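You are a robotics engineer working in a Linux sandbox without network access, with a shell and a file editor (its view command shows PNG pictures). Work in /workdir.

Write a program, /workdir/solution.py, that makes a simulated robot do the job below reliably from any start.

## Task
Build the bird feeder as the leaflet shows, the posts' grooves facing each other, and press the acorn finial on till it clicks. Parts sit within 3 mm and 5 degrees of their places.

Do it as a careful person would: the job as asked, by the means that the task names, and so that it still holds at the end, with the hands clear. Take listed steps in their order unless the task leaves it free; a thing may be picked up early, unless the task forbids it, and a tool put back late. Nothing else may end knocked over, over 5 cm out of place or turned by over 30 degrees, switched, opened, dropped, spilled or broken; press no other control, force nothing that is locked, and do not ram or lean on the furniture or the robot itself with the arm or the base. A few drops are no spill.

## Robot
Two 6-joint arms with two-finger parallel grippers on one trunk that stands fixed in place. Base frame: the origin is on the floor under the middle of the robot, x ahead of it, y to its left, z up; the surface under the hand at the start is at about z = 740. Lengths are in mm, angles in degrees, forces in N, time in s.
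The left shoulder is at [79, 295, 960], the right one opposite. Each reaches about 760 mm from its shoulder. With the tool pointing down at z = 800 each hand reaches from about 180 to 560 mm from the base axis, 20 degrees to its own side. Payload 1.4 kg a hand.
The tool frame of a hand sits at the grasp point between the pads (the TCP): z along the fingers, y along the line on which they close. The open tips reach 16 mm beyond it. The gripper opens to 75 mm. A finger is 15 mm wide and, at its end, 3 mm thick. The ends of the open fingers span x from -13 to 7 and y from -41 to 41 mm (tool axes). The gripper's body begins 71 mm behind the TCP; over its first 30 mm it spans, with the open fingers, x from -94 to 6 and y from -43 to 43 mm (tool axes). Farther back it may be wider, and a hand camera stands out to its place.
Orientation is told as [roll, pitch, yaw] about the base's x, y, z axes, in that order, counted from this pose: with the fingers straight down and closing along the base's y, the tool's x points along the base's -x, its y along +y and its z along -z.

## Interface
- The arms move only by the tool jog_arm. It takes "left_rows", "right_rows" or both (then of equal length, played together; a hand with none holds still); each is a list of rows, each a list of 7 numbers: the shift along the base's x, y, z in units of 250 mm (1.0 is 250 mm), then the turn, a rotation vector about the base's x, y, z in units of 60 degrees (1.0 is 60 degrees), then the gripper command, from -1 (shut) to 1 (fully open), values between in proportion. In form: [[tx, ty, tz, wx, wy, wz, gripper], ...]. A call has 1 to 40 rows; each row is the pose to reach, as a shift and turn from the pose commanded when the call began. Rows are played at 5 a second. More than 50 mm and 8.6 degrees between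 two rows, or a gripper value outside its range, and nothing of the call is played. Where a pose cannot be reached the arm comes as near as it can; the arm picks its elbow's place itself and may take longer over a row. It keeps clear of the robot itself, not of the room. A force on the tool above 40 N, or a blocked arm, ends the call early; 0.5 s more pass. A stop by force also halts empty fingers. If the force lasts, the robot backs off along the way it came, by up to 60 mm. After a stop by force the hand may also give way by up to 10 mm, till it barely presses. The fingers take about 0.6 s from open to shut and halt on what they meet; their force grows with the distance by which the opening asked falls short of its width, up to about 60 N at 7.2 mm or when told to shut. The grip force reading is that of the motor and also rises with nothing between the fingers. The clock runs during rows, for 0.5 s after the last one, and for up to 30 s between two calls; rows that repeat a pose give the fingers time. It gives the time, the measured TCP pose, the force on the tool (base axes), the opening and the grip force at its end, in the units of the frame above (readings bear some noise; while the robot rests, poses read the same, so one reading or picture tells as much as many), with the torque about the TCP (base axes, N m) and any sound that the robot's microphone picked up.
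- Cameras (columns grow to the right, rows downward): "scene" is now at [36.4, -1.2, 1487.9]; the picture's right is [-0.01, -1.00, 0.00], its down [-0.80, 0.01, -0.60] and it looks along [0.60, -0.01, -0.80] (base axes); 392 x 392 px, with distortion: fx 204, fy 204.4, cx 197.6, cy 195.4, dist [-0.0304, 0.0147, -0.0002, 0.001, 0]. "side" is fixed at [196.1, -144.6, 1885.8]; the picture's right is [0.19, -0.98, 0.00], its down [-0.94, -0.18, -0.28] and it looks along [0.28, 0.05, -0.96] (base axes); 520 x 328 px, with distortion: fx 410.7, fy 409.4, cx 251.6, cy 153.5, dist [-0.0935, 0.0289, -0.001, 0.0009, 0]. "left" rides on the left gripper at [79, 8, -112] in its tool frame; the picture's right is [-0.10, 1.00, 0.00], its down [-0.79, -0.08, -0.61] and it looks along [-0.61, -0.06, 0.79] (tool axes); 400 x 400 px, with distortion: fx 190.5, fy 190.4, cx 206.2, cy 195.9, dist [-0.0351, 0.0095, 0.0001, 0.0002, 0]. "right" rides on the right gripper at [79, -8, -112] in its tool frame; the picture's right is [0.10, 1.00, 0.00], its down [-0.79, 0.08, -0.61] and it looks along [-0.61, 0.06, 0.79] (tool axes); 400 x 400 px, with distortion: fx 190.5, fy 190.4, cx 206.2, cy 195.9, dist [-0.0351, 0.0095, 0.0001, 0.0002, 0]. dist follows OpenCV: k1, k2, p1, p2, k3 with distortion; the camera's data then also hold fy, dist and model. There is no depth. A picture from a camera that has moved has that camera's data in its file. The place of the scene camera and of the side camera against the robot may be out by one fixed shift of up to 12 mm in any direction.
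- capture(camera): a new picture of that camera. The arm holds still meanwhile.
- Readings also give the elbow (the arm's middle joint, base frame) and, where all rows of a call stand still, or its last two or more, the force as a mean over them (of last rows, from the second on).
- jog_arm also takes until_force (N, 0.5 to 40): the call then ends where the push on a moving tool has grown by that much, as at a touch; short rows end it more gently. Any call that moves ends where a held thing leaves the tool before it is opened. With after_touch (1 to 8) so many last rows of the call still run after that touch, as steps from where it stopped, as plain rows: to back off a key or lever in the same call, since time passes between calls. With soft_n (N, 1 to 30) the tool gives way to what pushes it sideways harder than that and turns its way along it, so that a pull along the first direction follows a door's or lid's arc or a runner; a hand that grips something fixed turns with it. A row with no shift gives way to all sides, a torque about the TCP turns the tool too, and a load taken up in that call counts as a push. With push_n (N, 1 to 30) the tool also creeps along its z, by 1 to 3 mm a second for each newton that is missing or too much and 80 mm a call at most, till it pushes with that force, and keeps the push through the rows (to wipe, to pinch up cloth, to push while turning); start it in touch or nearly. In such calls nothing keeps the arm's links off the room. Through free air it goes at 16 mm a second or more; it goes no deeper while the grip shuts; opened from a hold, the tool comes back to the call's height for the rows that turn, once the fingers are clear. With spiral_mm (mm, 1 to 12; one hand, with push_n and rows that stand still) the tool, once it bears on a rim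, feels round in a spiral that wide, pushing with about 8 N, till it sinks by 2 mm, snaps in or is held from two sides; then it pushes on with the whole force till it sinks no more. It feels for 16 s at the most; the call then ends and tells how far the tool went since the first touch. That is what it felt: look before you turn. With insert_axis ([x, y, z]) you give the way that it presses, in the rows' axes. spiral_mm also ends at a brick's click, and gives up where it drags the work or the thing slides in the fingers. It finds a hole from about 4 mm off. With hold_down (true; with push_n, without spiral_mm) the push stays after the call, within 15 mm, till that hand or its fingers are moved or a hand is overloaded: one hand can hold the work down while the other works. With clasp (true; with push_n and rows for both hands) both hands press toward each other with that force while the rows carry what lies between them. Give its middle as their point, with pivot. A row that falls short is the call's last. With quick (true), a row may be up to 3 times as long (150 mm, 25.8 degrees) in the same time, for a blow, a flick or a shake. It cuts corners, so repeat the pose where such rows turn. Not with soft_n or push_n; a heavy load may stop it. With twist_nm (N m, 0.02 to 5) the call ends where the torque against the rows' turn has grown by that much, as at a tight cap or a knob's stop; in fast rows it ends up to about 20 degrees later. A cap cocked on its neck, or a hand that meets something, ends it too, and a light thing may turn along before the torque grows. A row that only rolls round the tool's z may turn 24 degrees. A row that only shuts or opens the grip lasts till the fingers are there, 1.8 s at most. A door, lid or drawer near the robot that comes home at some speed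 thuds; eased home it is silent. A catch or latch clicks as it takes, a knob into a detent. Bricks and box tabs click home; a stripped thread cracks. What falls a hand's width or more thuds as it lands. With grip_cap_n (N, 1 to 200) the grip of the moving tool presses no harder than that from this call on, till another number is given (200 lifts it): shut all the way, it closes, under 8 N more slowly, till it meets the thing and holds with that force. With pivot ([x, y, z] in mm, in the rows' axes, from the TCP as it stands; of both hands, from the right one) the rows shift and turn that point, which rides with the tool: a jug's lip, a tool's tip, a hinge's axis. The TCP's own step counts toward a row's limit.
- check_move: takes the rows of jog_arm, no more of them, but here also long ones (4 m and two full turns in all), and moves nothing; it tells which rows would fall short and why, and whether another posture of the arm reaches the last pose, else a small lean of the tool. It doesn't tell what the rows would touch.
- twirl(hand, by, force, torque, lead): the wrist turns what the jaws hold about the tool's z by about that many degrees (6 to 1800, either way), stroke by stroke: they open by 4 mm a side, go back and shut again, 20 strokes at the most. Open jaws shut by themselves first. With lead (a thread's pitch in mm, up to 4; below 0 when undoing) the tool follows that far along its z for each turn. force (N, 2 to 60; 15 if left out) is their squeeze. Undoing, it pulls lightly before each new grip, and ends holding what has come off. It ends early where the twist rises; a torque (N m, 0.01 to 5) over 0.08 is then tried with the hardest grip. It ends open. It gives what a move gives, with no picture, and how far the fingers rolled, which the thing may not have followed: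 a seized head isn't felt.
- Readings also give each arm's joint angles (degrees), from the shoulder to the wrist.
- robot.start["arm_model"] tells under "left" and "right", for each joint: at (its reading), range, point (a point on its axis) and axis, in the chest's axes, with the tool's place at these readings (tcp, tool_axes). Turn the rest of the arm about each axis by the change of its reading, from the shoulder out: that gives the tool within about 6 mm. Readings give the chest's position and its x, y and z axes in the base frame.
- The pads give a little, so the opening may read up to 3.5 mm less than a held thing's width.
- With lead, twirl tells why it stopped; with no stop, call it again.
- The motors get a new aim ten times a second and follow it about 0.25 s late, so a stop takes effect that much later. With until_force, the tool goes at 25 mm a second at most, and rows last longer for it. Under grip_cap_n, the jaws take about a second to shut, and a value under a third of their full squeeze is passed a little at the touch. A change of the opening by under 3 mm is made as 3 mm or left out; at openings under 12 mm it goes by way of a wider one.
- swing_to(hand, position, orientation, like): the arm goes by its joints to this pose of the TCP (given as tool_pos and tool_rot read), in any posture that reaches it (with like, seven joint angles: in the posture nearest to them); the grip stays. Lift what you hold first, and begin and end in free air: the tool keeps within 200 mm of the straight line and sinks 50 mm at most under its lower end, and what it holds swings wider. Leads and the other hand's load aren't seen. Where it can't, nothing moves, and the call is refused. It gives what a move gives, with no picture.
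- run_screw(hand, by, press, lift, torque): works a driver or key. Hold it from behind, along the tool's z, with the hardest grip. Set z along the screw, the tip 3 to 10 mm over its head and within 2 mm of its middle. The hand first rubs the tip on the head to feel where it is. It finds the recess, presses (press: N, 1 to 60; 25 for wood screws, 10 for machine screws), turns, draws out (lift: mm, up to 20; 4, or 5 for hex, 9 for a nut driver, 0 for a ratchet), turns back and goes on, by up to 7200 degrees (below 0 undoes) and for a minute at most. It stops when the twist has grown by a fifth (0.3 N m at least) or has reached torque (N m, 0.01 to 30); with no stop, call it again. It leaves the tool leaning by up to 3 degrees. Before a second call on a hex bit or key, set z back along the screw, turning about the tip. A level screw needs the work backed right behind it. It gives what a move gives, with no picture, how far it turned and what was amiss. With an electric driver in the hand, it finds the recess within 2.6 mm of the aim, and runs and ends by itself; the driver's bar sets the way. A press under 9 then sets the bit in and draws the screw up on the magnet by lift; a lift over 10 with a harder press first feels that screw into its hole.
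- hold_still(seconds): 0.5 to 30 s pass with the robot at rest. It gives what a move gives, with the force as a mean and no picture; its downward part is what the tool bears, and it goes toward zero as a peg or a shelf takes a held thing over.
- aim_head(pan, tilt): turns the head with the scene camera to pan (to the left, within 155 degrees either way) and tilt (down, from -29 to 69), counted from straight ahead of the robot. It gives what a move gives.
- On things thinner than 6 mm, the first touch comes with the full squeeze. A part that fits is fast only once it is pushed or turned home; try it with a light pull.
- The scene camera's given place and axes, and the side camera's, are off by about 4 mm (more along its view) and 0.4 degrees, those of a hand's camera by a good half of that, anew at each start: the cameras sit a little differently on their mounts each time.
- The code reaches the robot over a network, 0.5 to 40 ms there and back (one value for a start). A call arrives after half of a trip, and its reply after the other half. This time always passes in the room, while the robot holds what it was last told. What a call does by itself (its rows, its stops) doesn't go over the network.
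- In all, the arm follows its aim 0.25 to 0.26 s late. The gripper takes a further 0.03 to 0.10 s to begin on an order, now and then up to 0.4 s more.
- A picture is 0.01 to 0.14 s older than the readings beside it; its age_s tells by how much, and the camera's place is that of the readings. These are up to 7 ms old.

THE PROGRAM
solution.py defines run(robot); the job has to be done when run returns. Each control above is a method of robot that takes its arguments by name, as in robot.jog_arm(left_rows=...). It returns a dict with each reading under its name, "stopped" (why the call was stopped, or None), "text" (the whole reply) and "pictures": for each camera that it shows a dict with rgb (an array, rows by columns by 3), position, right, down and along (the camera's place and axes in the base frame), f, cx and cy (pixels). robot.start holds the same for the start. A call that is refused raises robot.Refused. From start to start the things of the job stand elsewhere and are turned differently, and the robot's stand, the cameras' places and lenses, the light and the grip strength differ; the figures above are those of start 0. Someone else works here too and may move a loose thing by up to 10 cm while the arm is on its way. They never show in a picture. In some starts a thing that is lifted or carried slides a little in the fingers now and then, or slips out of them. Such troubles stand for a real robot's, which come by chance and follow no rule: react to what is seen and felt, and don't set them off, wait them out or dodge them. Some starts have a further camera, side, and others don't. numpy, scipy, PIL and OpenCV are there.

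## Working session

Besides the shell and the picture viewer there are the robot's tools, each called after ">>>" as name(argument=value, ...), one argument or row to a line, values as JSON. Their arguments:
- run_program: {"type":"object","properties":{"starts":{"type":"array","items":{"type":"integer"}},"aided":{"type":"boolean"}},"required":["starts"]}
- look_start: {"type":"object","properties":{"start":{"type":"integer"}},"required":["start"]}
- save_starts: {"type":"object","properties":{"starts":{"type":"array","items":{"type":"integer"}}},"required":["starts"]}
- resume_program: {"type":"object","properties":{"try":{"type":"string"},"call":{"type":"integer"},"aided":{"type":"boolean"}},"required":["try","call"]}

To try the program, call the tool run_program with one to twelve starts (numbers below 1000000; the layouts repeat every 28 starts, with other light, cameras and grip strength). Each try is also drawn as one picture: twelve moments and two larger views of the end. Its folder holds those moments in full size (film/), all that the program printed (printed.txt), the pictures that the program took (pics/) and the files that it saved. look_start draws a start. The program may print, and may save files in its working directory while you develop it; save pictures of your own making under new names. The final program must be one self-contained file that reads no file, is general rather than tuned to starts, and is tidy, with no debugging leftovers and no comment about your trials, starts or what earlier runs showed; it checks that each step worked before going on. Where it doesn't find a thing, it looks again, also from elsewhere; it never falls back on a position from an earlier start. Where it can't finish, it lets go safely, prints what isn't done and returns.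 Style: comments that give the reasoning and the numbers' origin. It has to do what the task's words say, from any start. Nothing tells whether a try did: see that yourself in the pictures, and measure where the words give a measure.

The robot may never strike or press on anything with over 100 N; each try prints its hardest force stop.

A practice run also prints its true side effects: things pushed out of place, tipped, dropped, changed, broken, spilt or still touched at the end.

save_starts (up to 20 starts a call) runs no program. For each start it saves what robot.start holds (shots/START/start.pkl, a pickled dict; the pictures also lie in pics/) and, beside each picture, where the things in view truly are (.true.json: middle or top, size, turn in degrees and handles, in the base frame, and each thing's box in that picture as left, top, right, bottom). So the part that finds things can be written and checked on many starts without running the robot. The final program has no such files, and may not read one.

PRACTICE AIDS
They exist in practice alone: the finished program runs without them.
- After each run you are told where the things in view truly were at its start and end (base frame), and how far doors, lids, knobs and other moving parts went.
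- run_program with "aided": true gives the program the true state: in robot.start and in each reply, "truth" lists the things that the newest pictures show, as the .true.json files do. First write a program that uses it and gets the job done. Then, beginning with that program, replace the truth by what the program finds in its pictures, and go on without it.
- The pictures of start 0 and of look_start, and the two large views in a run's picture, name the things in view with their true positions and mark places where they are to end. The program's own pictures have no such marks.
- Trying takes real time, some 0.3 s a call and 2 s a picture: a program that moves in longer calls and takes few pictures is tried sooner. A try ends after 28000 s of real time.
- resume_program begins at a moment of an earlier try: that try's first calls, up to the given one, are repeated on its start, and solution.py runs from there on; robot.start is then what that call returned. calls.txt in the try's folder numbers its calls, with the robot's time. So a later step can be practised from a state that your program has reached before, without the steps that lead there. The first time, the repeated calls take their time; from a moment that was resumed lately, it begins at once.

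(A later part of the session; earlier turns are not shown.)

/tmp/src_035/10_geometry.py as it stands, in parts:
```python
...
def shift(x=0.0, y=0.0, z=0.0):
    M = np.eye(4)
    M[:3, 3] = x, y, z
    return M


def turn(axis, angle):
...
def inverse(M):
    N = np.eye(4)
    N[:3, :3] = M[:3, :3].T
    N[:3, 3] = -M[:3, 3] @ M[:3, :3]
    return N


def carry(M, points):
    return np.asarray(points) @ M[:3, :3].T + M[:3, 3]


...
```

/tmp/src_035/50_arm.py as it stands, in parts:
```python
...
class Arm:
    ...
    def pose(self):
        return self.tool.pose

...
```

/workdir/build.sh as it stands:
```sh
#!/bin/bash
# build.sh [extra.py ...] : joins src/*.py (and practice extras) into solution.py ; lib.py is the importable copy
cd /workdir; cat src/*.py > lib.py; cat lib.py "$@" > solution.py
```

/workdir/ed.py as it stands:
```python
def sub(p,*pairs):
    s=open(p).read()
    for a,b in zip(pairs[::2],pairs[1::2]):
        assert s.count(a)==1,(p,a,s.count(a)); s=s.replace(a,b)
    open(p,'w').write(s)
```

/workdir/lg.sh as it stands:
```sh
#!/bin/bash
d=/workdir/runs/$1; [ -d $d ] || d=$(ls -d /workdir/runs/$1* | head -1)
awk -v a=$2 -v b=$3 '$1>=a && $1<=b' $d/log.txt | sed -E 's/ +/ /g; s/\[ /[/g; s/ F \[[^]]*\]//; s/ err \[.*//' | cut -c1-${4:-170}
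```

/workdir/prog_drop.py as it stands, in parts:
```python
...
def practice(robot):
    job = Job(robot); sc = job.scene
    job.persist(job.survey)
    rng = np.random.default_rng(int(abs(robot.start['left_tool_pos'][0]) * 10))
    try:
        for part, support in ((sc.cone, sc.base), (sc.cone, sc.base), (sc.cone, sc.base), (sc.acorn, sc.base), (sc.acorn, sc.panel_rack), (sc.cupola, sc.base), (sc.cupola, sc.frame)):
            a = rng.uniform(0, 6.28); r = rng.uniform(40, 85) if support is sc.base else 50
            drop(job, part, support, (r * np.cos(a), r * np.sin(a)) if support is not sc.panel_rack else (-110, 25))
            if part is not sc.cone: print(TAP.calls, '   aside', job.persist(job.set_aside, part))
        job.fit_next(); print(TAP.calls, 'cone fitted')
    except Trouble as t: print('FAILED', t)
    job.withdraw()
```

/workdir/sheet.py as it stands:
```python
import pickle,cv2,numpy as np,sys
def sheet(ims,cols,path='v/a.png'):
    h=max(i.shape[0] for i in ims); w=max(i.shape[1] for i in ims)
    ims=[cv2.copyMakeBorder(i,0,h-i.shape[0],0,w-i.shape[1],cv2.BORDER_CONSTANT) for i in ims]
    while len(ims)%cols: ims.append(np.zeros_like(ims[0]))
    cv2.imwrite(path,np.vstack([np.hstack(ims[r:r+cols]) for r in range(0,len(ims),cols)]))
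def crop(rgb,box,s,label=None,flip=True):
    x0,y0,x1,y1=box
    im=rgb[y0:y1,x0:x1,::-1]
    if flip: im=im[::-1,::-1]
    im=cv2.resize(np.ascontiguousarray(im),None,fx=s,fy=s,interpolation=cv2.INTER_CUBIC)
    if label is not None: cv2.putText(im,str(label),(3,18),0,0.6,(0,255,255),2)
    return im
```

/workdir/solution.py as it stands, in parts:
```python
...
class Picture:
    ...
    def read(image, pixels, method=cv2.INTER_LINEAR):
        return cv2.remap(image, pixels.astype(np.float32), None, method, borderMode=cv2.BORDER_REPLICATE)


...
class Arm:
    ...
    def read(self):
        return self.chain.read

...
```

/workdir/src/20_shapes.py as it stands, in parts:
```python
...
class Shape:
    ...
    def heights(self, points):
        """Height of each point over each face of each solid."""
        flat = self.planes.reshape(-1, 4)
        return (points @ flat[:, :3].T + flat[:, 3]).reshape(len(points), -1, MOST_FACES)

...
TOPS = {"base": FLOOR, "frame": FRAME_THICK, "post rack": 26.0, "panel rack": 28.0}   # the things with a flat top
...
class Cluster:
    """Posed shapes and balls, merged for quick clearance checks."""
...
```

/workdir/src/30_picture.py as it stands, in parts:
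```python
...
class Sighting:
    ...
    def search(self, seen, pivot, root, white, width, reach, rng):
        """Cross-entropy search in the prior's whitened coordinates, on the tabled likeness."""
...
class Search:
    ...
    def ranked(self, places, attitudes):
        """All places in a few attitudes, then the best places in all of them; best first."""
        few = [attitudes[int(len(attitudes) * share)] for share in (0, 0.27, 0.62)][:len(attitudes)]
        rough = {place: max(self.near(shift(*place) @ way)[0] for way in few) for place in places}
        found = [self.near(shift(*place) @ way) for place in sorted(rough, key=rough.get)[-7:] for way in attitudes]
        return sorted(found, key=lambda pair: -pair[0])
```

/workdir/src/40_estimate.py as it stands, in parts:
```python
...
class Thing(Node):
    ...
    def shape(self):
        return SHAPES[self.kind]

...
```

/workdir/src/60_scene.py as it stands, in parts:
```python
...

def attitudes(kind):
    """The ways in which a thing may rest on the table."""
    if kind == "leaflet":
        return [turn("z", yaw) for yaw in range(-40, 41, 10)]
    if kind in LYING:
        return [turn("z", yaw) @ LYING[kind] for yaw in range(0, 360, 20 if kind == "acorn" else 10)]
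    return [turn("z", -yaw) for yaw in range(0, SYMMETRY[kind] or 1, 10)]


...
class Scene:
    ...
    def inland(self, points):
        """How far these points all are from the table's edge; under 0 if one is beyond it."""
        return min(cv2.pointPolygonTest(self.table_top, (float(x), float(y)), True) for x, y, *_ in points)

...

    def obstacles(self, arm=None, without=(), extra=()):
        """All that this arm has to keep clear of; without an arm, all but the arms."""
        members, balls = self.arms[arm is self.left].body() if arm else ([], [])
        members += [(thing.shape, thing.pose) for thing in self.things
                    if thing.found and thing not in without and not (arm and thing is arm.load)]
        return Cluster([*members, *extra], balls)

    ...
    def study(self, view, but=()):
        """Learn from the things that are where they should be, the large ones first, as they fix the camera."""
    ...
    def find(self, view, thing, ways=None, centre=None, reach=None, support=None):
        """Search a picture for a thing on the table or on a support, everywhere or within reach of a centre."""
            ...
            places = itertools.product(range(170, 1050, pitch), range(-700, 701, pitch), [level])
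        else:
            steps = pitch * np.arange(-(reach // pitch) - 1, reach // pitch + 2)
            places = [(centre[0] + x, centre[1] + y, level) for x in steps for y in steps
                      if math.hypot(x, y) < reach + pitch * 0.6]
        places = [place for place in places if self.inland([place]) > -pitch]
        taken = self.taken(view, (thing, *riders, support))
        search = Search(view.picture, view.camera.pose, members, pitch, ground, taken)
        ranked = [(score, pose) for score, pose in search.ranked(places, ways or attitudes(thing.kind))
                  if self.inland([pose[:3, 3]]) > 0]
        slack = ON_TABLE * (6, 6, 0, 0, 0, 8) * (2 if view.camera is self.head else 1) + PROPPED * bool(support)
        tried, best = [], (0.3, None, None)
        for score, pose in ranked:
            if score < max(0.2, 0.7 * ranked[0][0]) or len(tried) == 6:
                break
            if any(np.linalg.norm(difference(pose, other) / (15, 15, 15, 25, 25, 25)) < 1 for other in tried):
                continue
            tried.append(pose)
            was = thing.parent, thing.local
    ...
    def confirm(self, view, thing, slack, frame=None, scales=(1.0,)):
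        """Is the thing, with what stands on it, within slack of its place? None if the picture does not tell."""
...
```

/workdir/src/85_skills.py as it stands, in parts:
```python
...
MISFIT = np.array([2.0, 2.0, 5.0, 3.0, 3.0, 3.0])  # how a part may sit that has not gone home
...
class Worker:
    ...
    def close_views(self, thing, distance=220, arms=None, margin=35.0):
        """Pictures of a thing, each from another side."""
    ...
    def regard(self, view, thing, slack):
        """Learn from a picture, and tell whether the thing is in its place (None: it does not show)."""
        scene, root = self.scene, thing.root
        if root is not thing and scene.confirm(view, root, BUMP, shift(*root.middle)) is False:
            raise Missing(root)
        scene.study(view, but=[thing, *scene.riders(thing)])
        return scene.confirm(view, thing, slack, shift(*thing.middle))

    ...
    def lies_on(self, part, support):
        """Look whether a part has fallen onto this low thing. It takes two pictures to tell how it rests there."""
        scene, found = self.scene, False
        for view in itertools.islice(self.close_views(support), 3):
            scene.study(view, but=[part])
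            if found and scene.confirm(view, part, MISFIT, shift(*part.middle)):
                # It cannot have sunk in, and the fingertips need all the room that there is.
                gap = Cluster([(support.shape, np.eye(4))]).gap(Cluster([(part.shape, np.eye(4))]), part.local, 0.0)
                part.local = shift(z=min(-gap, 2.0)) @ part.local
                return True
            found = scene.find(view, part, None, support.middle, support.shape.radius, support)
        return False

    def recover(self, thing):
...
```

```bash
cd /workdir && cp -r src /tmp/src_036 && cat > /tmp/e1.py <<'EOF'
import sys; sys.path.insert(0, '/workdir')
from ed import sub
sub('src/60_scene.py',
'''def attitudes(kind):
    """The ways in which a thing may rest on the table."""
    if kind == "leaflet":
''',
'''def attitudes(kind, support=None):
    """The ways in which a thing may rest on the table, or on a support."""
    if support and kind in ("cone", "cupola"):
        # Tipped about its edge by something as high as the base's peg.
        tipped = shift(-26) @ turn("y", -22) @ shift(26)
        return [np.eye(4)] + [turn("z", yaw) @ tipped for yaw in range(0, 360, 45)]
    if kind == "leaflet":
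''',
'''        ranked = [(score, pose) for score, pose in search.ranked(places, ways or attitudes(thing.kind))
                  if self.inland([pose[:3, 3]]) > 0]
''',
'''        ranked = [(score, pose) for score, pose in search.ranked(places, ways or attitudes(thing.kind, support))
                  if self.inland([pose[:3, 3]]) > 0 and not self.buried(thing, pose)]
''',
'''    def obstacles(self, arm=None, without=(), extra=()):
''',
'''    def buried(self, thing, pose):
        """Whether a thing at this pose would have its middle inside a base, frame or rack."""
        middle = carry(pose, thing.shape.centre)[None]
        return any(other.shape.heights(carry(inverse(other.pose), middle)).max(2).min() < 0
                   for other in self.loose if other.found and other.kind in TOPS and other is not thing)

    def obstacles(self, arm=None, without=(), extra=()):
''')
sub('src/85_skills.py',
'''        for view in itertools.islice(self.close_views(support), 3):
''',
'''        for view in self.close_views(support):
''')
EOF
python3 /tmp/e1.py && ./build.sh && python3 /tmp/unused.py; cat src/10_geometry.py | head -40; cat src/50_arm.py
```

```text
never read: ['run']
long lines []
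"""Builds the bird feeder in the leaflet's order: cone, posts, walls, panes, frame, roof, cupola, acorn.

The readings are out by millimetres and degrees, while the seats leave a part about 1 mm. So:
- Every part has a small 3-D model. Its edges are fitted to each picture, and one Kalman filter
  turns these fits into the poses of the parts, the cameras and the hands against each other.
- A planner chooses the hand and the grip for each part. Where no single grip serves at both ends,
  the part is put down on the way and taken anew, or the base is slid to a better place.
- The last millimetre is left to the soft wrists: a part goes in corner first, led by its seat.
- Each grip and each seating is checked by the readings and by a new picture. A thing that is
  not where it should be is searched for, and the step is done again.
"""

import contextlib
import copy
import functools
import itertools
import math

import cv2
import numpy as np
from scipy.spatial import ConvexHull

# ---------------------------------------------------------------------------
# Geometry. Poses are 4 x 4 matrices; lengths in mm, angles in degrees.
# ---------------------------------------------------------------------------

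RAD = math.pi / 180
UP = np.array([0.0, 0.0, 1.0])
CORNERS = ((1, 1), (-1, 1), (-1, -1), (1, -1))


def shift(x=0.0, y=0.0, z=0.0):
    M = np.eye(4)
    M[:3, 3] = x, y, z
    return M


def turn(axis, angle):
    i, j = {"x": (1, 2), "y": (2, 0), "z": (0, 1)}[axis]
    M = np.eye(4)


# ---------------------------------------------------------------------------
# An arm: readings, clearances, paths, and moves that allow for soft joints.
# ---------------------------------------------------------------------------

ROW_UNITS = np.array([250.0] * 3 + [60.0] * 3)
FULL_OPENING = 75.0
NO_FORCE = np.zeros(3)
# The joints' calibration, from their response to small steps and known loads: each rests this many degrees
# short of its command, more for each N m that it bears, and gives way with this stiffness (N m per radian).
LAG = np.array([0.19, 0.24, 0.10, 0.21, 0.25, 0.26])
LAG_PER_TORQUE = np.array([0.0, 0.04, 0.05, 0.10, 0.29, 0.0])
STIFFNESS = np.array([80.0, 80.0, 80.0, 10.0, 10.0, 10.0])
# What the offsets of Chain leave unexplained; it changes over some tens of degrees of joint travel.
SLOP = np.array([0.7, 0.7, 0.7, 0.2, 0.2, 0.2])
SLOP_TRAVEL = 25.0
LINK_RADIUS = 46.0
# In newtons, from the arm's sag under each.
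WEIGHTS = {"base": 3.5, "post": 0.42, "wall": 0.33, "pane": 0.54, "cone": 0.25,
           "frame": 0.7, "roof": 2.2, "cupola": 0.2, "acorn": 0.07}
# The robot's own body, as check_move outlines it: the beam that bears the arms, their feet, the head's mast.
TRUNK = Cluster([(Shape("dark").box(84, 700, 862, 445, (84, 0)), np.eye(4))],
                [(65, y, z, LINK_RADIUS) for y in (-300, 300) for z in (860, 910, 960)]
                + [(0, 0, z, 75) for z in range(900, 1500, 100)])


class Trouble(Exception):
    """A step did not go as planned."""


class Jammed(Trouble):
    """A held part does not go into its seat."""


class Missing(Trouble):
    """A thing is not where it should be."""

    def __init__(self, thing):
        super().__init__(f"the {thing.kind} is not where it was")
        self.thing = thing


def read_pose(reply, name):
    return from_roll_pitch_yaw(reply[name + "_tool_pos"], reply[name + "_tool_rot"])


def hand_members(opening):
    """The hand's shapes in the tool's frame; without an opening, all but the fingers."""
    return [(GRIPPER_BODY, np.eye(4)), (HAND_CAMERA, np.eye(4))] + [
        (finger, shift(y=sign * opening / 2)) for sign, finger in FINGERS.items() if opening is not None]


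def link_balls(side, q):
    points = chain(side, q)[0]
    centres = [a + (b - a) * share for a, b in zip(points[1:3], points[2:4]) for share in np.linspace(0.2, 1, 6)]
    return np.column_stack([np.array([*centres, points[4]]), np.full(13, LINK_RADIUS)])


@functools.lru_cache(maxsize=None)
def bare_hand(opening):
    return Cluster(hand_members(opening))


class Router:
    """A free path in joint space, by two random trees that grow toward each other."""

    WEIGHT = np.array([1.0, 1.0, 0.8, 0.5, 0.4, 0.25])   # how far each joint swings the hand

    def __init__(self, arm, goal, margin):
        self.arm, self.margin, self.rng = arm, margin, arm.scene.rng
        self.moving, self.obstacles = arm.laden(), arm.scene.obstacles(arm)
        self.ends = arm.read, goal
        self.gaps = [arm.clearance(q, self.moving, self.obstacles, margin) for q in self.ends]

    def clear(self, q):
        # Near its ends a path may be as tight as they are.
        tight = [gap - 1.5 + self.margin / 44 * np.abs(q - end).max() for end, gap in zip(self.ends, self.gaps)]
        return self.arm.clearance(q, self.moving, self.obstacles, self.margin) >= min(self.margin, *tight)

    def between(self, a, b):
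        return np.linspace(a, b, int(np.abs(b - a) @ self.WEIGHT / 2.5) + 2)[1:]

    def grow(self, tree, target):
        """Add a branch toward the target, as far as it is free. Tells whether it got there."""
        stem = min(tree, key=lambda node: np.abs(node[0] - target) @ self.WEIGHT)
        steps = self.between(stem[0], target)
        free = list(itertools.takewhile(self.clear, steps))
        tree.append((free[-1], stem) if free else stem)
        return len(free) == len(steps)

    def samples(self):
        """Postures to try: straight over both ends first, then ever farther afield."""
        poses = [self.arm.pose_at(q) for q in self.ends]
        for up, k in itertools.product((40, 90, 150), (0, 1)):
            yield k, self.arm.solve(shift(z=up) @ poses[k], 1)
        for attempt in range(240):
            k = attempt % 2
            if attempt % 6 < 4:
                yield k, self.arm.solve(shift(*self.rng.normal((0, 0, 90), 60)) @ poses[k], 1)
            else:
                wander = self.rng.normal((0, -12, -5, 0, 0, 0), 8 + attempt / 5)
                along = self.ends[0] + (self.ends[1] - self.ends[0]) * self.rng.random()
                yield k, np.clip(along + wander, JOINT_LOW + 12, JOINT_HIGH - 12)

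    def corners(self):
        trees = [[(q, None)] for q in self.ends]
        for k, sample in itertools.chain([(0, self.ends[0])], self.samples()):
            if sample is not None:
                self.grow(trees[k], sample)
                if self.grow(trees[1 - k], trees[k][-1][0]):
                    return self.straightened([tree[-1] for tree in trees])
        return None

    def straightened(self, tips):
        path = []
        for node in tips:
            path.reverse()
            while node:
                path.append(node[0])
                node = node[1]
        corners, at = [], 0
        while at < len(path) - 1:
            at = next(k for k in range(len(path) - 1, at, -1)
                      if k == at + 1 or all(map(self.clear, self.between(path[at], path[k]))))
            corners.append(path[at])
        return corners


class Arm:
    def __init__(self, scene, name, side):
        self.scene, self.robot, self.name, self.side = scene, scene.robot, name, side
        start = self.robot.start
        self.aim = read_pose(start, name)
        self.chain = Chain(scene.filter, side, joint_angles(side, self.aim))
        self.tool = Node(scene.filter, self.chain, np.eye(4), SLOP)
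        self.mount = inverse(self.aim) @ Picture(start["pictures"][name]).reported
        # The camera's place on the hand, and how far it may be off, are given with the task.
        self.mount[:3, 3] = 79.3, 7.8 * side, -112.2
        self.camera = Node(scene.filter, self.tool, self.mount, [2.0, 2.0, 3.0, 0.3, 0.3, 0.3])
        self.opening = self.gap = FULL_OPENING
        self.load = self.grip = self.grey = None

    @property
    def read(self):
        return self.chain.read

    @property
    def pose(self):
        return self.tool.pose

    def note(self, pose):
        """Take in a reading of the tool's pose."""
        motors = joint_angles(self.side, pose)
        if motors is not None and np.abs(motors - self.chain.motors).max() > 0.03:
            kept = math.exp(-np.linalg.norm(motors - self.chain.motors) / SLOP_TRAVEL - 0.01)
            self.chain.set(motors)
            self.scene.filter.redefine(self.tool.slot, kept * np.eye(STATES)[self.tool.slot])
            self.tool.local = blend(np.eye(4), self.tool.local, kept)
            self.tool.loosen(SLOP * math.sqrt(1 - kept ** 2))

    def solve(self, pose, room=0.0):
        """The readings at which the hand is truly at this pose; None if it is out of reach."""
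        bias = self.chain.bias
        true = joint_angles(self.side, shift(*-bias[12:]) @ pose @ inverse(self.tool.local))
        if true is None:
            return None
        read = true - bias[:6] - bias[6:12] * own_weight_torques(self.side, true - bias[:6])
        return read if joint_room(read) >= room else None

    def pose_at(self, read):
        bias = self.chain.bias
        true = read + bias[:6] + bias[6:12] * own_weight_torques(self.side, read)
        return shift(*bias[12:]) @ chain(self.side, true)[2] @ self.tool.local

    def body(self, read=None):
        """The hand's shapes and the links' balls, where they are or would be at these readings."""
        pose = self.pose if read is None else self.pose_at(read)
        balls = link_balls(self.side, self.read if read is None else read)
        balls[:, :3] += self.chain.bias[12:]
        return [(shape, pose @ local) for shape, local in hand_members(self.gap)], balls

    def clearance(self, read, moving, obstacles, limit):
        """Least distance of the moving cluster (in the tool's frame) and the links from all else."""
        # The robot keeps clear of itself by its readings; the room is seen through the cameras.
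        as_read, balls = chain(self.side, read)[2], link_balls(self.side, read)
        gap = moving.distance(carry(inverse(as_read), balls[:3, :3]), limit, LINK_RADIUS)
        gap = TRUNK.gap(moving, as_read, gap)
        # Over the waist's axis the arm would swing round.
        gap = min(gap, (balls[-1, :2] - (60, 300 * self.side)) @ turn("z", read[0])[:2, 0] - 30)
        pose, centres = self.pose_at(read), balls[:, :3] + self.chain.bias[12:]
        lowest = min((moving.skin @ pose[2, :3]).min() + pose[2, 3], centres[:, 2].min() - LINK_RADIUS)
        gap = min(gap, lowest - TABLE)
        if len(obstacles.balls):
            apart = np.linalg.norm(centres[:, None] - obstacles.balls[:, :3], axis=2) - obstacles.balls[:, 3]
            gap = min(gap, apart.min() - LINK_RADIUS)
        return obstacles.gap(moving, pose, obstacles.distance(centres, gap, LINK_RADIUS))

    def laden(self):
        if self.load is None:
            return bare_hand(round(max(self.gap, self.opening)))
        return Cluster(hand_members(self.gap) + [(self.load.shape, self.load.local)])

    def route(self, goal):
        for margin in (22.0, 14.0, 8.0):
            corners = Router(self, goal, margin).corners()
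            if corners:
                return corners
        raise Trouble(f"no free path for the {self.name} arm")

    def play(self, commands):
        """Send joint commands as rows. Tells whether they ran to their end."""
        steps, last = [], self.aim
        for command in commands:
            pose = chain(self.side, np.clip(command, JOINT_LOW - 1.5, JOINT_HIGH + 1.5))[2]
            change = difference(pose, last)
            # A row may go 50 mm and 8.6 degrees, a call has 40 rows, and its turns must stay under a half turn.
            count = int(max(np.linalg.norm(change[:3]) / 48, np.linalg.norm(change[3:]) / 8.2)) + 1
            steps += [blend(last, pose, k / count) for k in range(1, count + 1)]
            last = pose
        while steps:
            rows = []
            for pose in steps[:40]:
                change = difference(pose, self.aim)
                if np.linalg.norm(change[3:]) > 165:
                    break
                rows.append([*(change / ROW_UNITS).tolist(), float(2 * self.opening / FULL_OPENING - 1)])
            try:
                reply = self.robot.jog_arm(**{self.name + "_rows": rows})
            except self.robot.Refused as refusal:
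                raise Trouble(f"a move was refused ({refusal})") from refusal
            self.aim, steps = steps[len(rows) - 1], steps[len(rows):]
            self.scene.take(reply)
            if reply["stopped"] or "out of reach" in reply["text"]:
                # The robot then takes the poses that both hands have got to as their commands.
                steps = None
                for arm in self.scene.arms:
                    arm.aim = read_pose(reply, arm.name)
            if self.load and self.opening == 0 and self.gap < self.grip.width / 2 - 1:
                raise Missing(self.load)
        return steps is not None

    def follow(self, path, gives=None):
        """Go through these readings, each joint led by its lag, and by what it is to give under a force."""
        commands, last, turned, way = [], self.read, self.read, np.zeros(6)
        for k, q in enumerate(path):
            moving = np.abs(q - last) > 0.04
            turned = np.where(moving & (np.sign(q - last) != way), last, turned)
            way, last = np.where(moving, np.sign(q - last), way), np.where(moving, q, last)
            lag = LAG + BACKLASH + LAG_PER_TORQUE * np.abs(own_weight_torques(self.side, q))
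            commands.append(q + way * lag + self.sag(q) + (0 if gives is None else gives[k]))
        # The play in a joint is taken up from where it last turned round.
        self.chain.read = turned
        done = self.play(commands + commands[-1:])
        self.chain.set(self.chain.motors)
        return done

    def give(self, read, force, point):
        """Degrees by which to command the joints past these readings, to exert a force at a point of the tool."""
        levers = jacobian(self.side, read, carry(chain(self.side, read)[2], point))[:3]
        return levers.T @ force / 1000 / RAD / STIFFNESS / RAD

    def sag(self, read):
        if self.load is None:
            return 0.0
        return self.give(read, WEIGHTS[self.load.kind] * UP, carry(self.load.local, self.load.shape.centre))

    def stroke(self, legs, point=(0, 0, 0)):
        """Go through legs of (pose, force that the point is to exert there, rows)."""
        def reach(pose):
            read = self.solve(pose, -1)
            if read is None:
                raise Trouble(f"the {self.name} arm cannot reach")
            return read

        path, gives, start, pushed, offset = [], [], self.pose, np.zeros(3), shift(*point)
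        for pose, force, count in legs:
            # A joint that turns by more than 3 degrees a row swings past its place.
            count = max(count, int(np.abs(reach(pose) - (path[-1] if path else self.read)).max() / 3) + 1)
            for share in np.arange(1, count + 1) / count:
                path.append(reach(blend(start @ offset, pose @ offset, share) @ inverse(offset)))
                gives.append(self.give(path[-1], pushed + (force - pushed) * share, point))
            start, pushed = pose, force
        return self.follow(path, gives)

    def travel(self, goal):
        """Go to these readings through free air."""
        # A round part that slipped out at full speed would roll on, out of reach or off the table.
        pace = 14 if self.load and not SYMMETRY[self.load.kind] else 40
        for _ in range(3):
            path, last = [], self.read
            for corner in self.route(goal):
                # Rows of 7 degrees and pace mm at most, eased at both ends so that corners are not cut.
                swing = max(np.linalg.norm(jacobian(self.side, q, self.pose_at(q)[:3, 3])[:3] @ (corner - last))
                            for q in (last, corner))
                count = int(max(np.abs(corner - last).max() / 6.5, swing / pace)) + 1
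                if count > 2:
                    shares = np.interp(range(1, count + 3), [0, 2, count, count + 2], [0, 1, count - 1, count]) / count
                else:
                    shares = np.arange(1, count + 2) / (count + 1)
                path += [last + (corner - last) * share for share in shares]
                last = corner
            # With its elbow nearly straight the arm swings on for a second, which would spoil a picture.
            if self.follow(path) and (np.abs(goal - self.read).max() < 1.5 or self.follow([goal] * 5)):
                return
        raise Trouble(f"the {self.name} arm is held up")

    def line(self, pose, pace=12.0):
        """Move straight to a pose, by pace mm a row."""
        return self.stroke([(pose, NO_FORCE, int(math.dist(pose[:3, 3], self.pose[:3, 3]) / pace) + 2)])

    def miss(self, pose, point):
        """Shift of a point on the tool, and turn, that would bring the hand to this pose."""
        return difference(pose @ shift(*point), self.pose @ shift(*point))

    def settle(self, pose, point, within):
        """Move to a pose in free air, and again until the point is within so many mm (or mm by axis) of its place."""
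        if np.linalg.norm(self.miss(pose, point)[3:]) > 35:
            raise Trouble(f"the {self.name} hand would have to turn too far")
        for _ in range(4):
            if not self.line(pose):
                raise Trouble(f"the {self.name} hand met something")
            if np.linalg.norm(self.miss(pose, point)[:3] / within) < 1:
                break

    def set_opening(self, opening):
        """Move the fingers, with the arm at ease where it is."""
        self.opening = min(opening, FULL_OPENING)
        self.follow([self.read] * 4)
```

```bash
cd /workdir && python3 - <<'EOF'
import re
s = open('prog_drop.py').read()
s = s.replace("r = rng.uniform(40, 85) if support is sc.base else 50", "r = (rng.uniform(40, 85) if part is sc.acorn else rng.uniform(8, 24)) if support is sc.base else 50")
s = s.replace("(sc.cone, sc.base), (sc.cone, sc.base), (sc.cone, sc.base), (sc.acorn, sc.base), (sc.acorn, sc.panel_rack), (sc.cupola, sc.base), (sc.cupola, sc.frame)", "(sc.cupola, sc.base), (sc.acorn, sc.panel_rack), (sc.cone, sc.base), (sc.cone, sc.base), (sc.cone, sc.base)")
open('prog_drop.py', 'w').write(s)
EOF
./build.sh dbg.py prog_drop.py && python3 -c "import ast;ast.parse(open('solution.py').read())"
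```

```text
(no output)
```

>>> run_program(
  starts=[153,164,150,141],
)

```text
start 153: the program ran to its end; ended at 2305 s after 661 calls; force stops 0; side effects: none; picture: runs/037_start153/film.png
truly, at the start (base frame, mm): feeder base middle [420.0, 55.0, 758.0], turned -94.0 degrees; seed cone middle [431.0, -114.0, 758.0], turned 23.0 degrees; grooved post middle [502.0, 382.0, 813.0], turned -96.0 degrees; grooved post middle [495.0, 322.0, 813.0], turned -96.0 degrees; grooved post middle [489.0, 263.0, 813.0], turned -96.0 degrees; grooved post middle [483.0, 203.0, 813.0], turned -96.0 degrees; port wall middle [363.0, 380.0, 797.0], turned 2.0 degrees; window pane middle [366.0, 260.0, 797.0], turned 2.0 degrees; port wall middle [365.0, 320.0, 797.0], turned 2.0 degrees; window pane middle [368.0, 200.0, 797.0], turned 2.0 degrees; top frame middle [291.0, -259.0, 746.0], turned 157.0 degrees; feeder roof middle [605.0, -315.0, 787.0], turned 96.0 degrees; round cupola roof middle [216.0, -61.0, 749.0], turned 63.0 degrees; acorn finial middle [236.0, 138.0, 752.0], turned -99.0 degrees; panel rack middle [366.0, 290.0, 754.0], turned -88.0 degrees; post rack middle [492.0, 292.0, 753.0], turned -96.0 degrees
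truly, at the end (base frame, mm): feeder base middle [420.0, 55.0, 758.0], turned -94.0 degrees; seed cone middle [431.0, -114.0, 758.0], turned 23.0 degrees; grooved post middle [502.0, 382.0, 813.0], turned -96.0 degrees; grooved post middle [495.0, 322.0, 813.0], turned -96.0 degrees; grooved post middle [489.0, 263.0, 813.0], turned -96.0 degrees; grooved post middle [483.0, 203.0, 813.0], turned -96.0 degrees; port wall middle [363.0, 379.0, 797.0], turned 1.0 degrees; window pane middle [366.0, 260.0, 797.0], turned 2.0 degrees; port wall middle [365.0, 320.0, 797.0], turned 2.0 degrees; window pane middle [368.0, 200.0, 797.0], turned 2.0 degrees; top frame middle [291.0, -259.0, 746.0], turned 157.0 degrees; feeder roof middle [605.0, -315.0, 787.0], turned 96.0 degrees; round cupola roof middle [403.0, -497.0, 749.0], turned -110.0 degrees; acorn finial middle [387.0, 400.0, 779.0], turned -169.0 degrees; panel rack middle [366.0, 290.0, 754.0], turned -88.0 degrees; post rack middle [492.0, 292.0, 753.0], turned -96.0 degrees
23 dropped cupola on base [428.  38. 806.]
31    found [433.  35. 780.] on base tilt 15
31    aside True
52 the acorn is not where it was
68 dropped acorn on panel rack [385. 399. 813.]
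134 the acorn is not to be found
201 the acorn is not to be found
266 the acorn is not to be found
331 the acorn is not to be found
396 the acorn is not to be found
464 the acorn is not to be found
529 the acorn is not to be found
594 the acorn is not to be found
660 the acorn is not to be found
FAILED the acorn is not to be found
calls 661 pics 228 sim 2305 real 1229 cpu 122

start 164: the program ran to its end; ended at 428 s after 176 calls; force stops 0; side effects: none; picture: runs/037_start164/film.png
truly, at the start (base frame, mm): feeder base middle [446.0, -119.0, 758.0], turned -161.0 degrees; seed cone middle [624.0, -53.0, 758.0], turned 27.0 degrees; grooved post middle [552.0, 224.0, 813.0], turned -102.0 degrees; grooved post middle [539.0, 165.0, 813.0], turned -102.0 degrees; grooved post middle [527.0, 106.0, 813.0], turned -102.0 degrees; grooved post middle [514.0, 48.0, 813.0], turned -102.0 degrees; port wall middle [339.0, 292.0, 797.0], turned 10.0 degrees; window pane middle [360.0, 174.0, 797.0], turned 10.0 degrees; port wall middle [349.0, 233.0, 797.0], turned 10.0 degrees; window pane middle [370.0, 115.0, 797.0], turned 10.0 degrees; top frame middle [344.0, -513.0, 746.0], turned -21.0 degrees; feeder roof middle [637.0, -457.0, 787.0], turned 172.0 degrees; round cupola roof middle [459.0, -290.0, 749.0], turned 83.0 degrees; acorn finial middle [272.0, -222.0, 752.0], turned 112.0 degrees; panel rack middle [354.0, 203.0, 754.0], turned -80.0 degrees; post rack middle [533.0, 136.0, 753.0], turned -102.0 degrees
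truly, at the end (base frame, mm): feeder base middle [446.0, -119.0, 758.0], turned -161.0 degrees; seed cone middle [446.0, -120.0, 782.0], turned -165.0 degrees; grooved post middle [552.0, 224.0, 813.0], turned -102.0 degrees; grooved post middle [539.0, 165.0, 813.0], turned -102.0 degrees; grooved post middle [527.0, 106.0, 813.0], turned -102.0 degrees; grooved post middle [514.0, 48.0, 813.0], turned -102.0 degrees; port wall middle [340.0, 289.0, 797.0], turned 10.0 degrees; window pane middle [360.0, 173.0, 797.0], turned 10.0 degrees; port wall middle [349.0, 233.0, 797.0], turned 10.0 degrees; window pane middle [370.0, 114.0, 797.0], turned 10.0 degrees; top frame middle [344.0, -513.0, 746.0], turned -21.0 degrees; feeder roof middle [637.0, -457.0, 787.0], turned 172.0 degrees; round cupola roof middle [314.0, -328.0, 749.0], turned -4.0 degrees; acorn finial middle [334.0, 430.0, 752.0], turned -124.0 degrees; panel rack middle [354.0, 203.0, 754.0], turned -80.0 degrees
24 dropped cupola on base [ 442. -132.  806.]
31    found [ 439. -134.  779.] on base tilt 14
31    aside True
62 dropped acorn on panel rack [364. 328. 817.]
81    found [327. 366. 752.] on None tilt 88
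81    aside True
106 dropped cone on base [ 445. -123.  815.]
113    found [ 442. -135.  788.] on base tilt 18
127 dropped cone on base [ 461. -112.  815.]
134    found [ 469. -118.  790.] on base tilt 24
147 dropped cone on base [ 449. -127.  813.]
154    found [ 455. -138.  788.] on base tilt 18
175 cone fitted
calls 176 pics 49 sim 428 real 280 cpu 34

start 150: the program ran to its end; ended at 418 s after 172 calls; force stops 0; side effects: none; picture: runs/037_start150/film.png
truly, at the start (base frame, mm): feeder base middle [318.0, 13.0, 758.0], turned -9.0 degrees; seed cone middle [512.0, -6.0, 758.0], turned -140.0 degrees; grooved post middle [559.0, 373.0, 813.0], turned -115.0 degrees; grooved post middle [533.0, 318.0, 813.0], turned -115.0 degrees; grooved post middle [508.0, 264.0, 813.0], turned -115.0 degrees; grooved post middle [482.0, 210.0, 813.0], turned -115.0 degrees; port wall middle [254.0, 350.0, 797.0], turned 17.0 degrees; window pane middle [290.0, 236.0, 797.0], turned 17.0 degrees; port wall middle [272.0, 293.0, 797.0], turned 17.0 degrees; window pane middle [308.0, 178.0, 797.0], turned 17.0 degrees; top frame middle [309.0, -399.0, 746.0], turned 4.0 degrees; feeder roof middle [537.0, -385.0, 787.0], turned 40.0 degrees; round cupola roof middle [581.0, -114.0, 749.0], turned -35.0 degrees; acorn finial middle [422.0, -134.0, 752.0], turned -150.0 degrees; panel rack middle [281.0, 264.0, 754.0], turned -73.0 degrees; post rack middle [520.0, 291.0, 753.0], turned -115.0 degrees
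truly, at the end (base frame, mm): feeder base middle [318.0, 13.0, 758.0], turned -9.0 degrees; seed cone middle [317.0, 13.0, 782.0], turned -145.0 degrees; grooved post middle [559.0, 373.0, 813.0], turned -115.0 degrees; grooved post middle [533.0, 318.0, 813.0], turned -115.0 degrees; grooved post middle [508.0, 264.0, 813.0], turned -115.0 degrees; grooved post middle [482.0, 210.0, 813.0], turned -115.0 degrees; port wall middle [254.0, 350.0, 797.0], turned 17.0 degrees; window pane middle [290.0, 236.0, 797.0], turned 17.0 degrees; port wall middle [272.0, 293.0, 797.0], turned 17.0 degrees; window pane middle [308.0, 178.0, 797.0], turned 17.0 degrees; top frame middle [309.0, -399.0, 746.0], turned 4.0 degrees; feeder roof middle [537.0, -385.0, 787.0], turned 40.0 degrees; round cupola roof middle [317.0, -224.0, 749.0], turned -2.0 degrees; acorn finial middle [471.0, -262.0, 752.0], turned -101.0 degrees; panel rack middle [281.0, 264.0, 754.0], turned -73.0 degrees; post rack middle [520.0, 291.0, 753.0], turned -115.0 degrees
25 dropped cupola on base [317.  -2. 806.]
35    found [319.  -3. 781.] on base tilt 17
35    aside True
53 the acorn is out of reach
56 the acorn is not where it was
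73 the acorn is not where it was
no carry for acorn panel rack
78    aside True
103 dropped cone on base [314.  20. 814.]
113    found [301.  22. 789.] on base tilt 19
122 dropped cone on base [316.   3. 818.]
133    found [309.  -9. 788.] on base tilt 17
147 dropped cone on base [304.  27. 815.]
155    found [301.  27. 789.] on base tilt 18
171 cone fitted
calls 172 pics 45 sim 418 real 264 cpu 33

start 141: the program ran to its end; ended at 357 s after 155 calls; force stops 0; side effects: none; picture: runs/037_start141/film.png
truly, at the start (base frame, mm): feeder base middle [420.0, -60.0, 758.0], turned -1.0 degrees; seed cone middle [570.0, 86.0, 758.0], turned -31.0 degrees; grooved post middle [475.0, 438.0, 813.0], turned -76.0 degrees; grooved post middle [490.0, 380.0, 813.0], turned -76.0 degrees; grooved post middle [504.0, 322.0, 813.0], turned -76.0 degrees; grooved post middle [519.0, 264.0, 813.0], turned -76.0 degrees; port wall middle [356.0, 350.0, 797.0], turned -4.0 degrees; window pane middle [348.0, 230.0, 797.0], turned -4.0 degrees; port wall middle [352.0, 290.0, 797.0], turned -4.0 degrees; window pane middle [343.0, 170.0, 797.0], turned -4.0 degrees; top frame middle [400.0, -289.0, 746.0], turned 5.0 degrees; feeder roof middle [678.0, -262.0, 787.0], turned 72.0 degrees; round cupola roof middle [613.0, -87.0, 749.0], turned 11.0 degrees; acorn finial middle [620.0, 3.0, 752.0], turned -60.0 degrees; panel rack middle [350.0, 260.0, 754.0], turned -94.0 degrees; post rack middle [497.0, 351.0, 753.0], turned -76.0 degrees
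truly, at the end (base frame, mm): feeder base middle [420.0, -60.0, 758.0], turned -1.0 degrees; seed cone middle [420.0, -61.0, 782.0], turned 166.0 degrees; grooved post middle [475.0, 438.0, 813.0], turned -76.0 degrees; grooved post middle [490.0, 380.0, 813.0], turned -76.0 degrees; grooved post middle [504.0, 322.0, 813.0], turned -76.0 degrees; grooved post middle [519.0, 264.0, 813.0], turned -76.0 degrees; port wall middle [356.0, 350.0, 797.0], turned -4.0 degrees; window pane middle [348.0, 230.0, 797.0], turned -4.0 degrees; port wall middle [352.0, 290.0, 797.0], turned -4.0 degrees; window pane middle [343.0, 170.0, 797.0], turned -4.0 degrees; top frame middle [400.0, -289.0, 746.0], turned 5.0 degrees; feeder roof middle [678.0, -262.0, 787.0], turned 72.0 degrees; round cupola roof middle [424.0, -461.0, 749.0], turned 26.0 degrees; acorn finial middle [567.0, 184.0, 752.0], turned 107.0 degrees; panel rack middle [350.0, 260.0, 754.0], turned -94.0 degrees; post rack middle [497.0, 351.0, 753.0], turned -76.0 degrees
24 dropped cupola on base [423. -69. 808.]
32    found [430. -75. 781.] on base tilt 16
32    aside True
no carry for acorn panel rack
57    aside True
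82 dropped cone on base [428. -70. 816.]
91    found [433. -77. 789.] on base tilt 19
104 dropped cone on base [411. -50. 815.]
112    found [405. -43. 789.] on base tilt 21
127 dropped cone on base [403. -73. 816.]
134    found [394. -77. 788.] on base tilt 17
154 cone fitted
calls 155 pics 40 sim 357 real 233 cpu 22
```

```bash
cd /workdir && ./lg.sh 037_start153 40 92 130 | grep -v "line" | head -70; cat show.py | head -30
```

```text
 40 90.2 SEAT cupola [400. -500. 740.]
 42 106.9 travel r [397. -499.9 783.7] q [-32. 30.7 113.2 14.5 5.9 10.6]
 43 106.9 pic 13 roof:588/0.94/6 rel [-0.1 -0.4 24.5] [-0. -0.7 -0.3] gap 54.7
 43 106.9 confirm cupola True 287/0.94/0.77/4 rel [0.5 -1.5 24.6] [0.2 -1. -0.4] gap 54.7 doubt [3.2, 1.6, 0.6, 0.3, 0.2, 0.7]
 44 109.1 stroke False corner [-0.4 0.6 1.5] rel [-0.4 0.6 1.5] [0.3 -0.1 -0.1] gap 54.7
 44 109.1 LOWER cupola True
 45 110.6 grip 74.0 gap 73.7 rel [0. 0. 0.] [0. 0. 0.] gap 73.7
 47 112.3 pic 14 roof:562/0.95/5 rel [0. 0. 0.] [0. 0. 0.] gap 73.7
 47 112.3 confirm cupola True 276/0.96/0.73/4 rel [-1.4 -0.5 0. ] [0. 0. -0.] gap 73.7 doubt [2.2, 1.4, 0.0, 0.0, 0.0, 1.2]
 47 112.3 SEATED rel [-1.4 -0.5 0. ] [0. 0. -0.] gap 73.7
 47 112.3 PICK acorn left tilt 88 [232.4 126.3 751.5]
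 48 117.1 travel r [209.3 -506.1 1009.8] q [-54.9 6.9 90.9 82.4 0.1 -0.2]
 49 121.8 travel l [253.4 132.7 854.1] q [-32. 5.4 128.3 44.7 0.5 71.8]
 50 121.8 pic 15 base:1126/0.91/1 panel:158/0.97/0 
 50 121.8 confirm acorn True 104/0.61/0.75/2 
 51 125.2 travel l [242.7 125.3 804.7] q [-36.4 24.6 119.7 42.9 -4.2 28.5]
 52 125.2 pic 16 panel:213/1.00/0 roof:435/0.85/0 pane:179/0.75/3 post:330/0.84/1 
 52 125.2 confirm acorn False 115/0.55/0.78/0 
 52 125.2 TROUBLE the acorn is not where it was
 52 125.2 RECOVER acorn 0
 53 128.0 RELOCATE acorn
 54 132.0 travel l [210.9 502.3 1006.2] q [54.6 7.2 90.6 82.3 0. 0.3]
 55 132.0 pic 17 base:442/0.84/1 panel:178/0.86/0 roof:265/0.71/1 frame:267/0.88/0 
 55 132.0 find acorn True [232.7 131.8 751.5] 92
 56 137.5 travel l [253.4 115.4 833.4] q [-40.8 16. 120.8 41.4 0.2 20.5]
 57 137.5 pic 18 base:205/0.93/2 panel:345/0.94/1 frame:490/0.98/2 pane:191/0.97/2 post:372/0.75/0 
 57 137.5 find acorn True [233.9 135.4 751.5] -99
 57 137.5 PICK acorn left tilt 73 [233.9 135.4 751.5]
 58 145.7 travel l [238.4 154.6 802.6] q [-17.8 3.4 151.4 21.2 -14.2 99. ]
 59 145.7 pic 19 panel:246/0.97/1 base:969/0.92/3 pane:223/0.93/2 post:150/0.87/0 post:162/0.91/0 post:441/0.99/1 post:272/0.99/0 
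 59 145.7 confirm acorn True 143/1.00/0.98/4 
 61 147.6 pic 20 panel:283/0.96/1 base:847/0.92/0 pane:233/0.92/5 post:240/0.98/0 
 61 147.6 confirm acorn True 164/0.98/0.97/1 
 64 151.8 grip 0 gap 21.7 
 67 166.0 travel l [384.5 406.5 820.4] q [31.1 34.1 101.3 50.4 -12.2 59.3]
 68 167.5 grip 42.0 gap 41.6 
 68 167.5 RECOVER acorn 0
 69 169.0 grip 42.0 gap 41.6 
 71 174.0 travel l [363.6 256.4 903.2] q [-8.3 8.8 110.9 58.3 15.4 88.1]
 72 174.0 pic 21 panel:387/0.96/6 post :452/0.97/1 pane:319/0.88/1 post:554/0.93/2 pane:269/0.90/2 post:448/0.91/4 wall:226/0.90/0
 72 174.0 find acorn False [384.7 399.3 813.4] -86
 73 178.4 travel l [211.5 500.4 1007.6] q [54.5 7.1 90.4 82.7 0.2 0.6]
 74 184.3 travel r [320. 88.2 857.3] q [48.9 23. 127.1 -28.2 27.8 16.8]
 75 184.3 pic 22 base:1053/0.94/6 panel:273/0.95/4 pane:285/0.66/0 post:425/0.98/0 post:279/0.94/0 
 75 184.3 find acorn False [384.7 399.3 813.4] -86
 76 190.5 travel r [211.7 -504.1 1011.7] q [-54.2 6.7 90.3 82.9 0.1 -0.9]
 77 195.7 travel l [262.1 361.2 943.9] q [29.5 -21.2 129.6 59. -27.4 -66.9]
 78 195.7 pic 23 panel:478/0.94/6 post :183/0.96/1 base:393/0.90/2 frame:338/0.93/1 wall:215/0.79/0 pane:194/0.82/0 post:219/0.88/
 78 195.7 find acorn True [384.1 398.3 779.4] -80
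 79 201.4 travel l [211.3 500.2 1006.8] q [54.4 6.8 90.8 82.4 0.1 0.4]
 80 208.7 travel r [228.2 185.6 907.8] q [77.1 30.1 90.4 17.8 -23.6 -28.3]
 81 208.7 pic 24 panel:475/0.97/6 base:940/0.93/3 pane:236/0.85/0 pane:213/0.84/0 wall:176/0.76/0 post:334/0.82/0 post:176/0.85/0 
 81 208.7 confirm acorn None 0/0.00/0.00/0 
 81 208.7 find acorn False [384.1 398.3 779.4] -80
 81 208.7 RECOVER lies_on acorn panel rack False [384.1 398.3 779.4] tilt 85
 82 216.2 travel r [208.2 -502.9 1010.1] q [-54.6 6.4 91. 83.1 0. -0.4]
 83 219.8 travel l [373.7 239.5 943.9] q [-15.7 -4.4 117.8 39.9 17.3 31.5]
 84 219.8 pic 25 panel:251/0.99/4 post :354/0.98/1 base:898/0.92/3 pane:272/0.85/1 post:363/0.86/3 pane:289/0.91/1 post:343/0.71/1
 84 219.8 find acorn False [384.7 399.3 813.4] -86
 85 223.5 travel l [208.9 501.7 1008.4] q [55.1 7. 90.2 83. 0.1 -0.1]
 86 230.1 travel r [451.9 125.7 905.8] q [42.2 45.1 65.3 28.4 27. 28.5]
 87 230.1 pic 26 panel:377/0.87/2 post :284/0.98/2 base:591/0.78/0 post:488/0.94/1 pane:349/0.78/0 post:203/0.67/0 pane:241/0.76/1
 87 230.1 find acorn False [384.7 399.3 813.4] -86
 88 237.1 travel r [211.2 -505.6 1010.6] q [-54.4 7. 90.2 83. -0. -0.7]
 89 243.1 travel l [415.6 393. 940.9] q [21.8 18.2 91.3 65.1 -28.7 -81. ]
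 90 243.1 pic 27 post :332/0.91/7 panel:262/0.90/3 base:270/0.79/1 frame:278/0.94/0 post:295/0.86/1 post:224/0.90/0 wall:242/0.84/
 90 243.1 find acorn False [384.7 399.3 813.4] -86
 91 249.4 travel l [212.1 500.1 1008. ] q [54.4 6.9 90.5 82.6 -0.1 0.6]
 92 256.0 travel r [454.9 126.5 907.1] q [41.9 45.6 64.5 28.5 27.7 28.6]
"""show.py RUN n n n ... [-s scale] [-b x0,y0,x1,y1] [-r]: sheet of the program's pictures with the fitted edges"""
import sys,pickle,glob,cv2,numpy as np
from sheet import sheet
a=sys.argv[1:]; run=glob.glob('runs/%s*'%a.pop(0))[0]; s=1.5; box=(60,20,340,260); raw=False; cols=None
def opt(f):
    if f in a: i=a.index(f); v=a[i+1]; del a[i:i+2]; return v
s=float(opt('-s') or s); b=opt('-b'); box=tuple(map(int,b.split(','))) if b else box; cols=opt('-c')
if '-r' in a: a.remove('-r'); raw=True
S=pickle.load(open(run+'/shots.pkl','rb')); ims=[]
ns=[n for x in a for n in (range(int(x.split('-')[0]),int(x.split('-')[1])+1) if '-' in x else [int(x)])]
for n in ns:
    if n>=len(S): break
    call,(cam,p),pts=S[n]
    im=cv2.resize(np.ascontiguousarray(p['rgb'][...,::-1]),None,fx=s,fy=s,interpolation=cv2.INTER_CUBIC)
    for P,seen in ([] if raw else pts):
        for q in ((P+.5)*s-.5).round().astype(int): cv2.circle(im,tuple(q),0 if s<2.5 else 1,(0,255,255) if seen else (255,0,255),-1)
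    bx=box if cam!='scene' or b else (60,70,340,310)
    im=im[int(bx[1]*s):int(bx[3]*s),int(bx[0]*s):int(bx[2]*s)]
    if cam!='scene': im=np.ascontiguousarray(im[::-1,::-1])
    cv2.putText(im,'%d %s c%d'%(n,cam[0],call),(3,14),0,0.5,(0,255,0),1); ims.append(im)
sheet(ims,int(cols or max(1,min(len(ims),1700//ims[0].shape[1]))))
```

```bash
cd /workdir && cat > /tmp/e2.py <<'EOF'
import sys; sys.path.insert(0, '/workdir')
from ed import sub
sub('src/85_skills.py',
'''        """Look whether a part has fallen onto this low thing. It takes two pictures to tell how it rests there."""
        scene, found = self.scene, False
        for view in self.close_views(support):
            scene.study(view, but=[part])
            if found and scene.confirm(view, part, MISFIT, shift(*part.middle)):
                # It cannot have sunk in, and the fingertips need all the room that there is.
                gap = Cluster([(support.shape, np.eye(4))]).gap(Cluster([(part.shape, np.eye(4))]), part.local, 0.0)
                part.local = shift(z=min(-gap, 2.0)) @ part.local
                return True
            found = scene.find(view, part, None, support.middle, support.shape.radius, support)
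        return False
''',
'''        """Look whether a part has fallen onto this low thing."""
        scene = self.scene
        for view in self.close_views(support):
            scene.study(view, but=[part])
            if scene.find(view, part, None, support.middle, support.shape.radius, support):
                # It takes pictures from two sides to tell how it rests there.
                seen = [self.regard(close, part, MISFIT) for close in itertools.islice(self.close_views(part), 2)]
                if any(seen):
                    # It cannot have sunk in, and the fingertips need all the room that there is.
                    gap = Cluster([(support.shape, np.eye(4))]).gap(Cluster([(part.shape, np.eye(4))]), part.local, 0)
                    part.local = shift(z=min(-gap, 2.0)) @ part.local
                    return True
        return False
''')
EOF
python3 /tmp/e2.py && ./build.sh && python3 /tmp/unused.py; cat src/40_estimate.py | sed -n 60,151p
```

```text
never read: ['run']
long lines []
        slopes = np.zeros((6, STATES)) if self.parent is None else self.parent.slopes()
        slopes[:, self.slot] = twists(self.pose)
        return slopes

    def slopes_against(self, other, frame):
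        """The nudge of this node against the other, in a frame's axes and about its origin."""
        return np.linalg.solve(twists(frame), self.slopes() - (0 if other is None else other.slopes()))

    def doubt(self, other, frame):
        return np.sqrt(np.diag(self.filter.spread(self.slopes_against(other, frame))))

    def rides_on(self, other):
        return self.parent is other or (isinstance(self.parent, Node) and self.parent.rides_on(other))

    def hang_on(self, parent):
        """From now on move with this parent; nothing that is known gets lost."""
        pose = self.pose
        self.filter.redefine(self.slot, self.slopes_against(parent, pose))
        self.parent, self.local = parent, pose if parent is None else inverse(parent.pose) @ pose

    def put(self, parent, local, spread, frame=None):
        """Forget what was known, and start anew from this pose."""
        self.filter.redefine(self.slot, np.zeros((6, STATES)))
        self.parent, self.local = parent, local
        self.loosen(spread, frame)

    def loosen(self, spread, frame=None):
        """The node may have moved on its parent by so much along and about a frame's axes."""
        root = np.linalg.solve(twists(self.pose), twists(self.pose if frame is None else frame)) * spread
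        self.filter.covariance[self.slot, self.slot] += root @ root.T

    def pin(self, other, pose, spread, frame):
        """Contact with the other tells that the node is at this pose, to within spread along the frame's axes."""
        move = inverse(frame) @ pose @ inverse(self.pose) @ frame
        information = np.diag(1 / np.square(spread))
        self.filter.learn(self.slopes_against(other, frame), information, information @ difference(move, np.eye(4)))


class Chain:
    """The true pose of a hand from its joint readings.

    The task puts the hands 2 to 6 degrees off their readings. That is modelled as an offset per joint
    (about 1 degree in the arm and 2 in the wrist), a sag in step with each joint's load, and one shift.
    """

    def __init__(self, filter_, side, read):
        self.side, self.bias, self.read = side, np.zeros(15), read
        self.slot = filter_.enrol(self, [1.2, 1.2, 1.2, 2.5, 2.5, 2.5] + [0.0, 0.1, 0.1, 0.3, 0.3, 0.3] + [12.0] * 3)
        self.set(read)

    def set(self, motors):
        self.motors, self.read = motors, np.clip(self.read, motors - BACKLASH, motors + BACKLASH)
        self.torques = own_weight_torques(self.side, motors)
        self.absorb(0)

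    def absorb(self, change):
        self.bias = self.bias + change
        self.true = self.read + self.bias[:6] + self.bias[6:12] * self.torques
        self.pose = shift(*self.bias[12:]) @ chain(self.side, self.true)[2]

    def slopes(self):
        joints = jacobian(self.side, self.true, -self.bias[12:])
        slopes = np.zeros((6, STATES))
        slopes[:, self.slot] = np.hstack([joints, joints * self.torques, np.eye(6)[:, :3]])
        return slopes


class Thing(Node):
    def __init__(self, filter_, kind):
        super().__init__(filter_, None, np.eye(4), np.zeros(6))
        self.kind, self.found, self.fitted, self.seat = kind, False, False, None
        self.haunts = []    # the seats that it came from or was bound for: it may drop into them
        self.missed = 0     # pictures in a row that should have shown it, and did not
        self.fell = False   # out of a hand, and not picked up since
        self.grooves, self.tints = np.zeros(4), []

    def rename_axes(self, rotation):
        """The thing stands as it stood, but its axes turn out to be these."""
        self.local = self.local @ rotation
        self.filter.redefine(self.slot, twists(rotation).T @ np.eye(STATES)[self.slot])

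    @property
    def root(self):
        return self.parent.root if isinstance(self.parent, Thing) else self

    @property
    def shape(self):
        return SHAPES[self.kind]

    @property
    def middle(self):
        return carry(self.pose, self.shape.centre)
```

```bash
cd /workdir && ./build.sh dbg.py prog_drop.py
```

```text
(no output)
```

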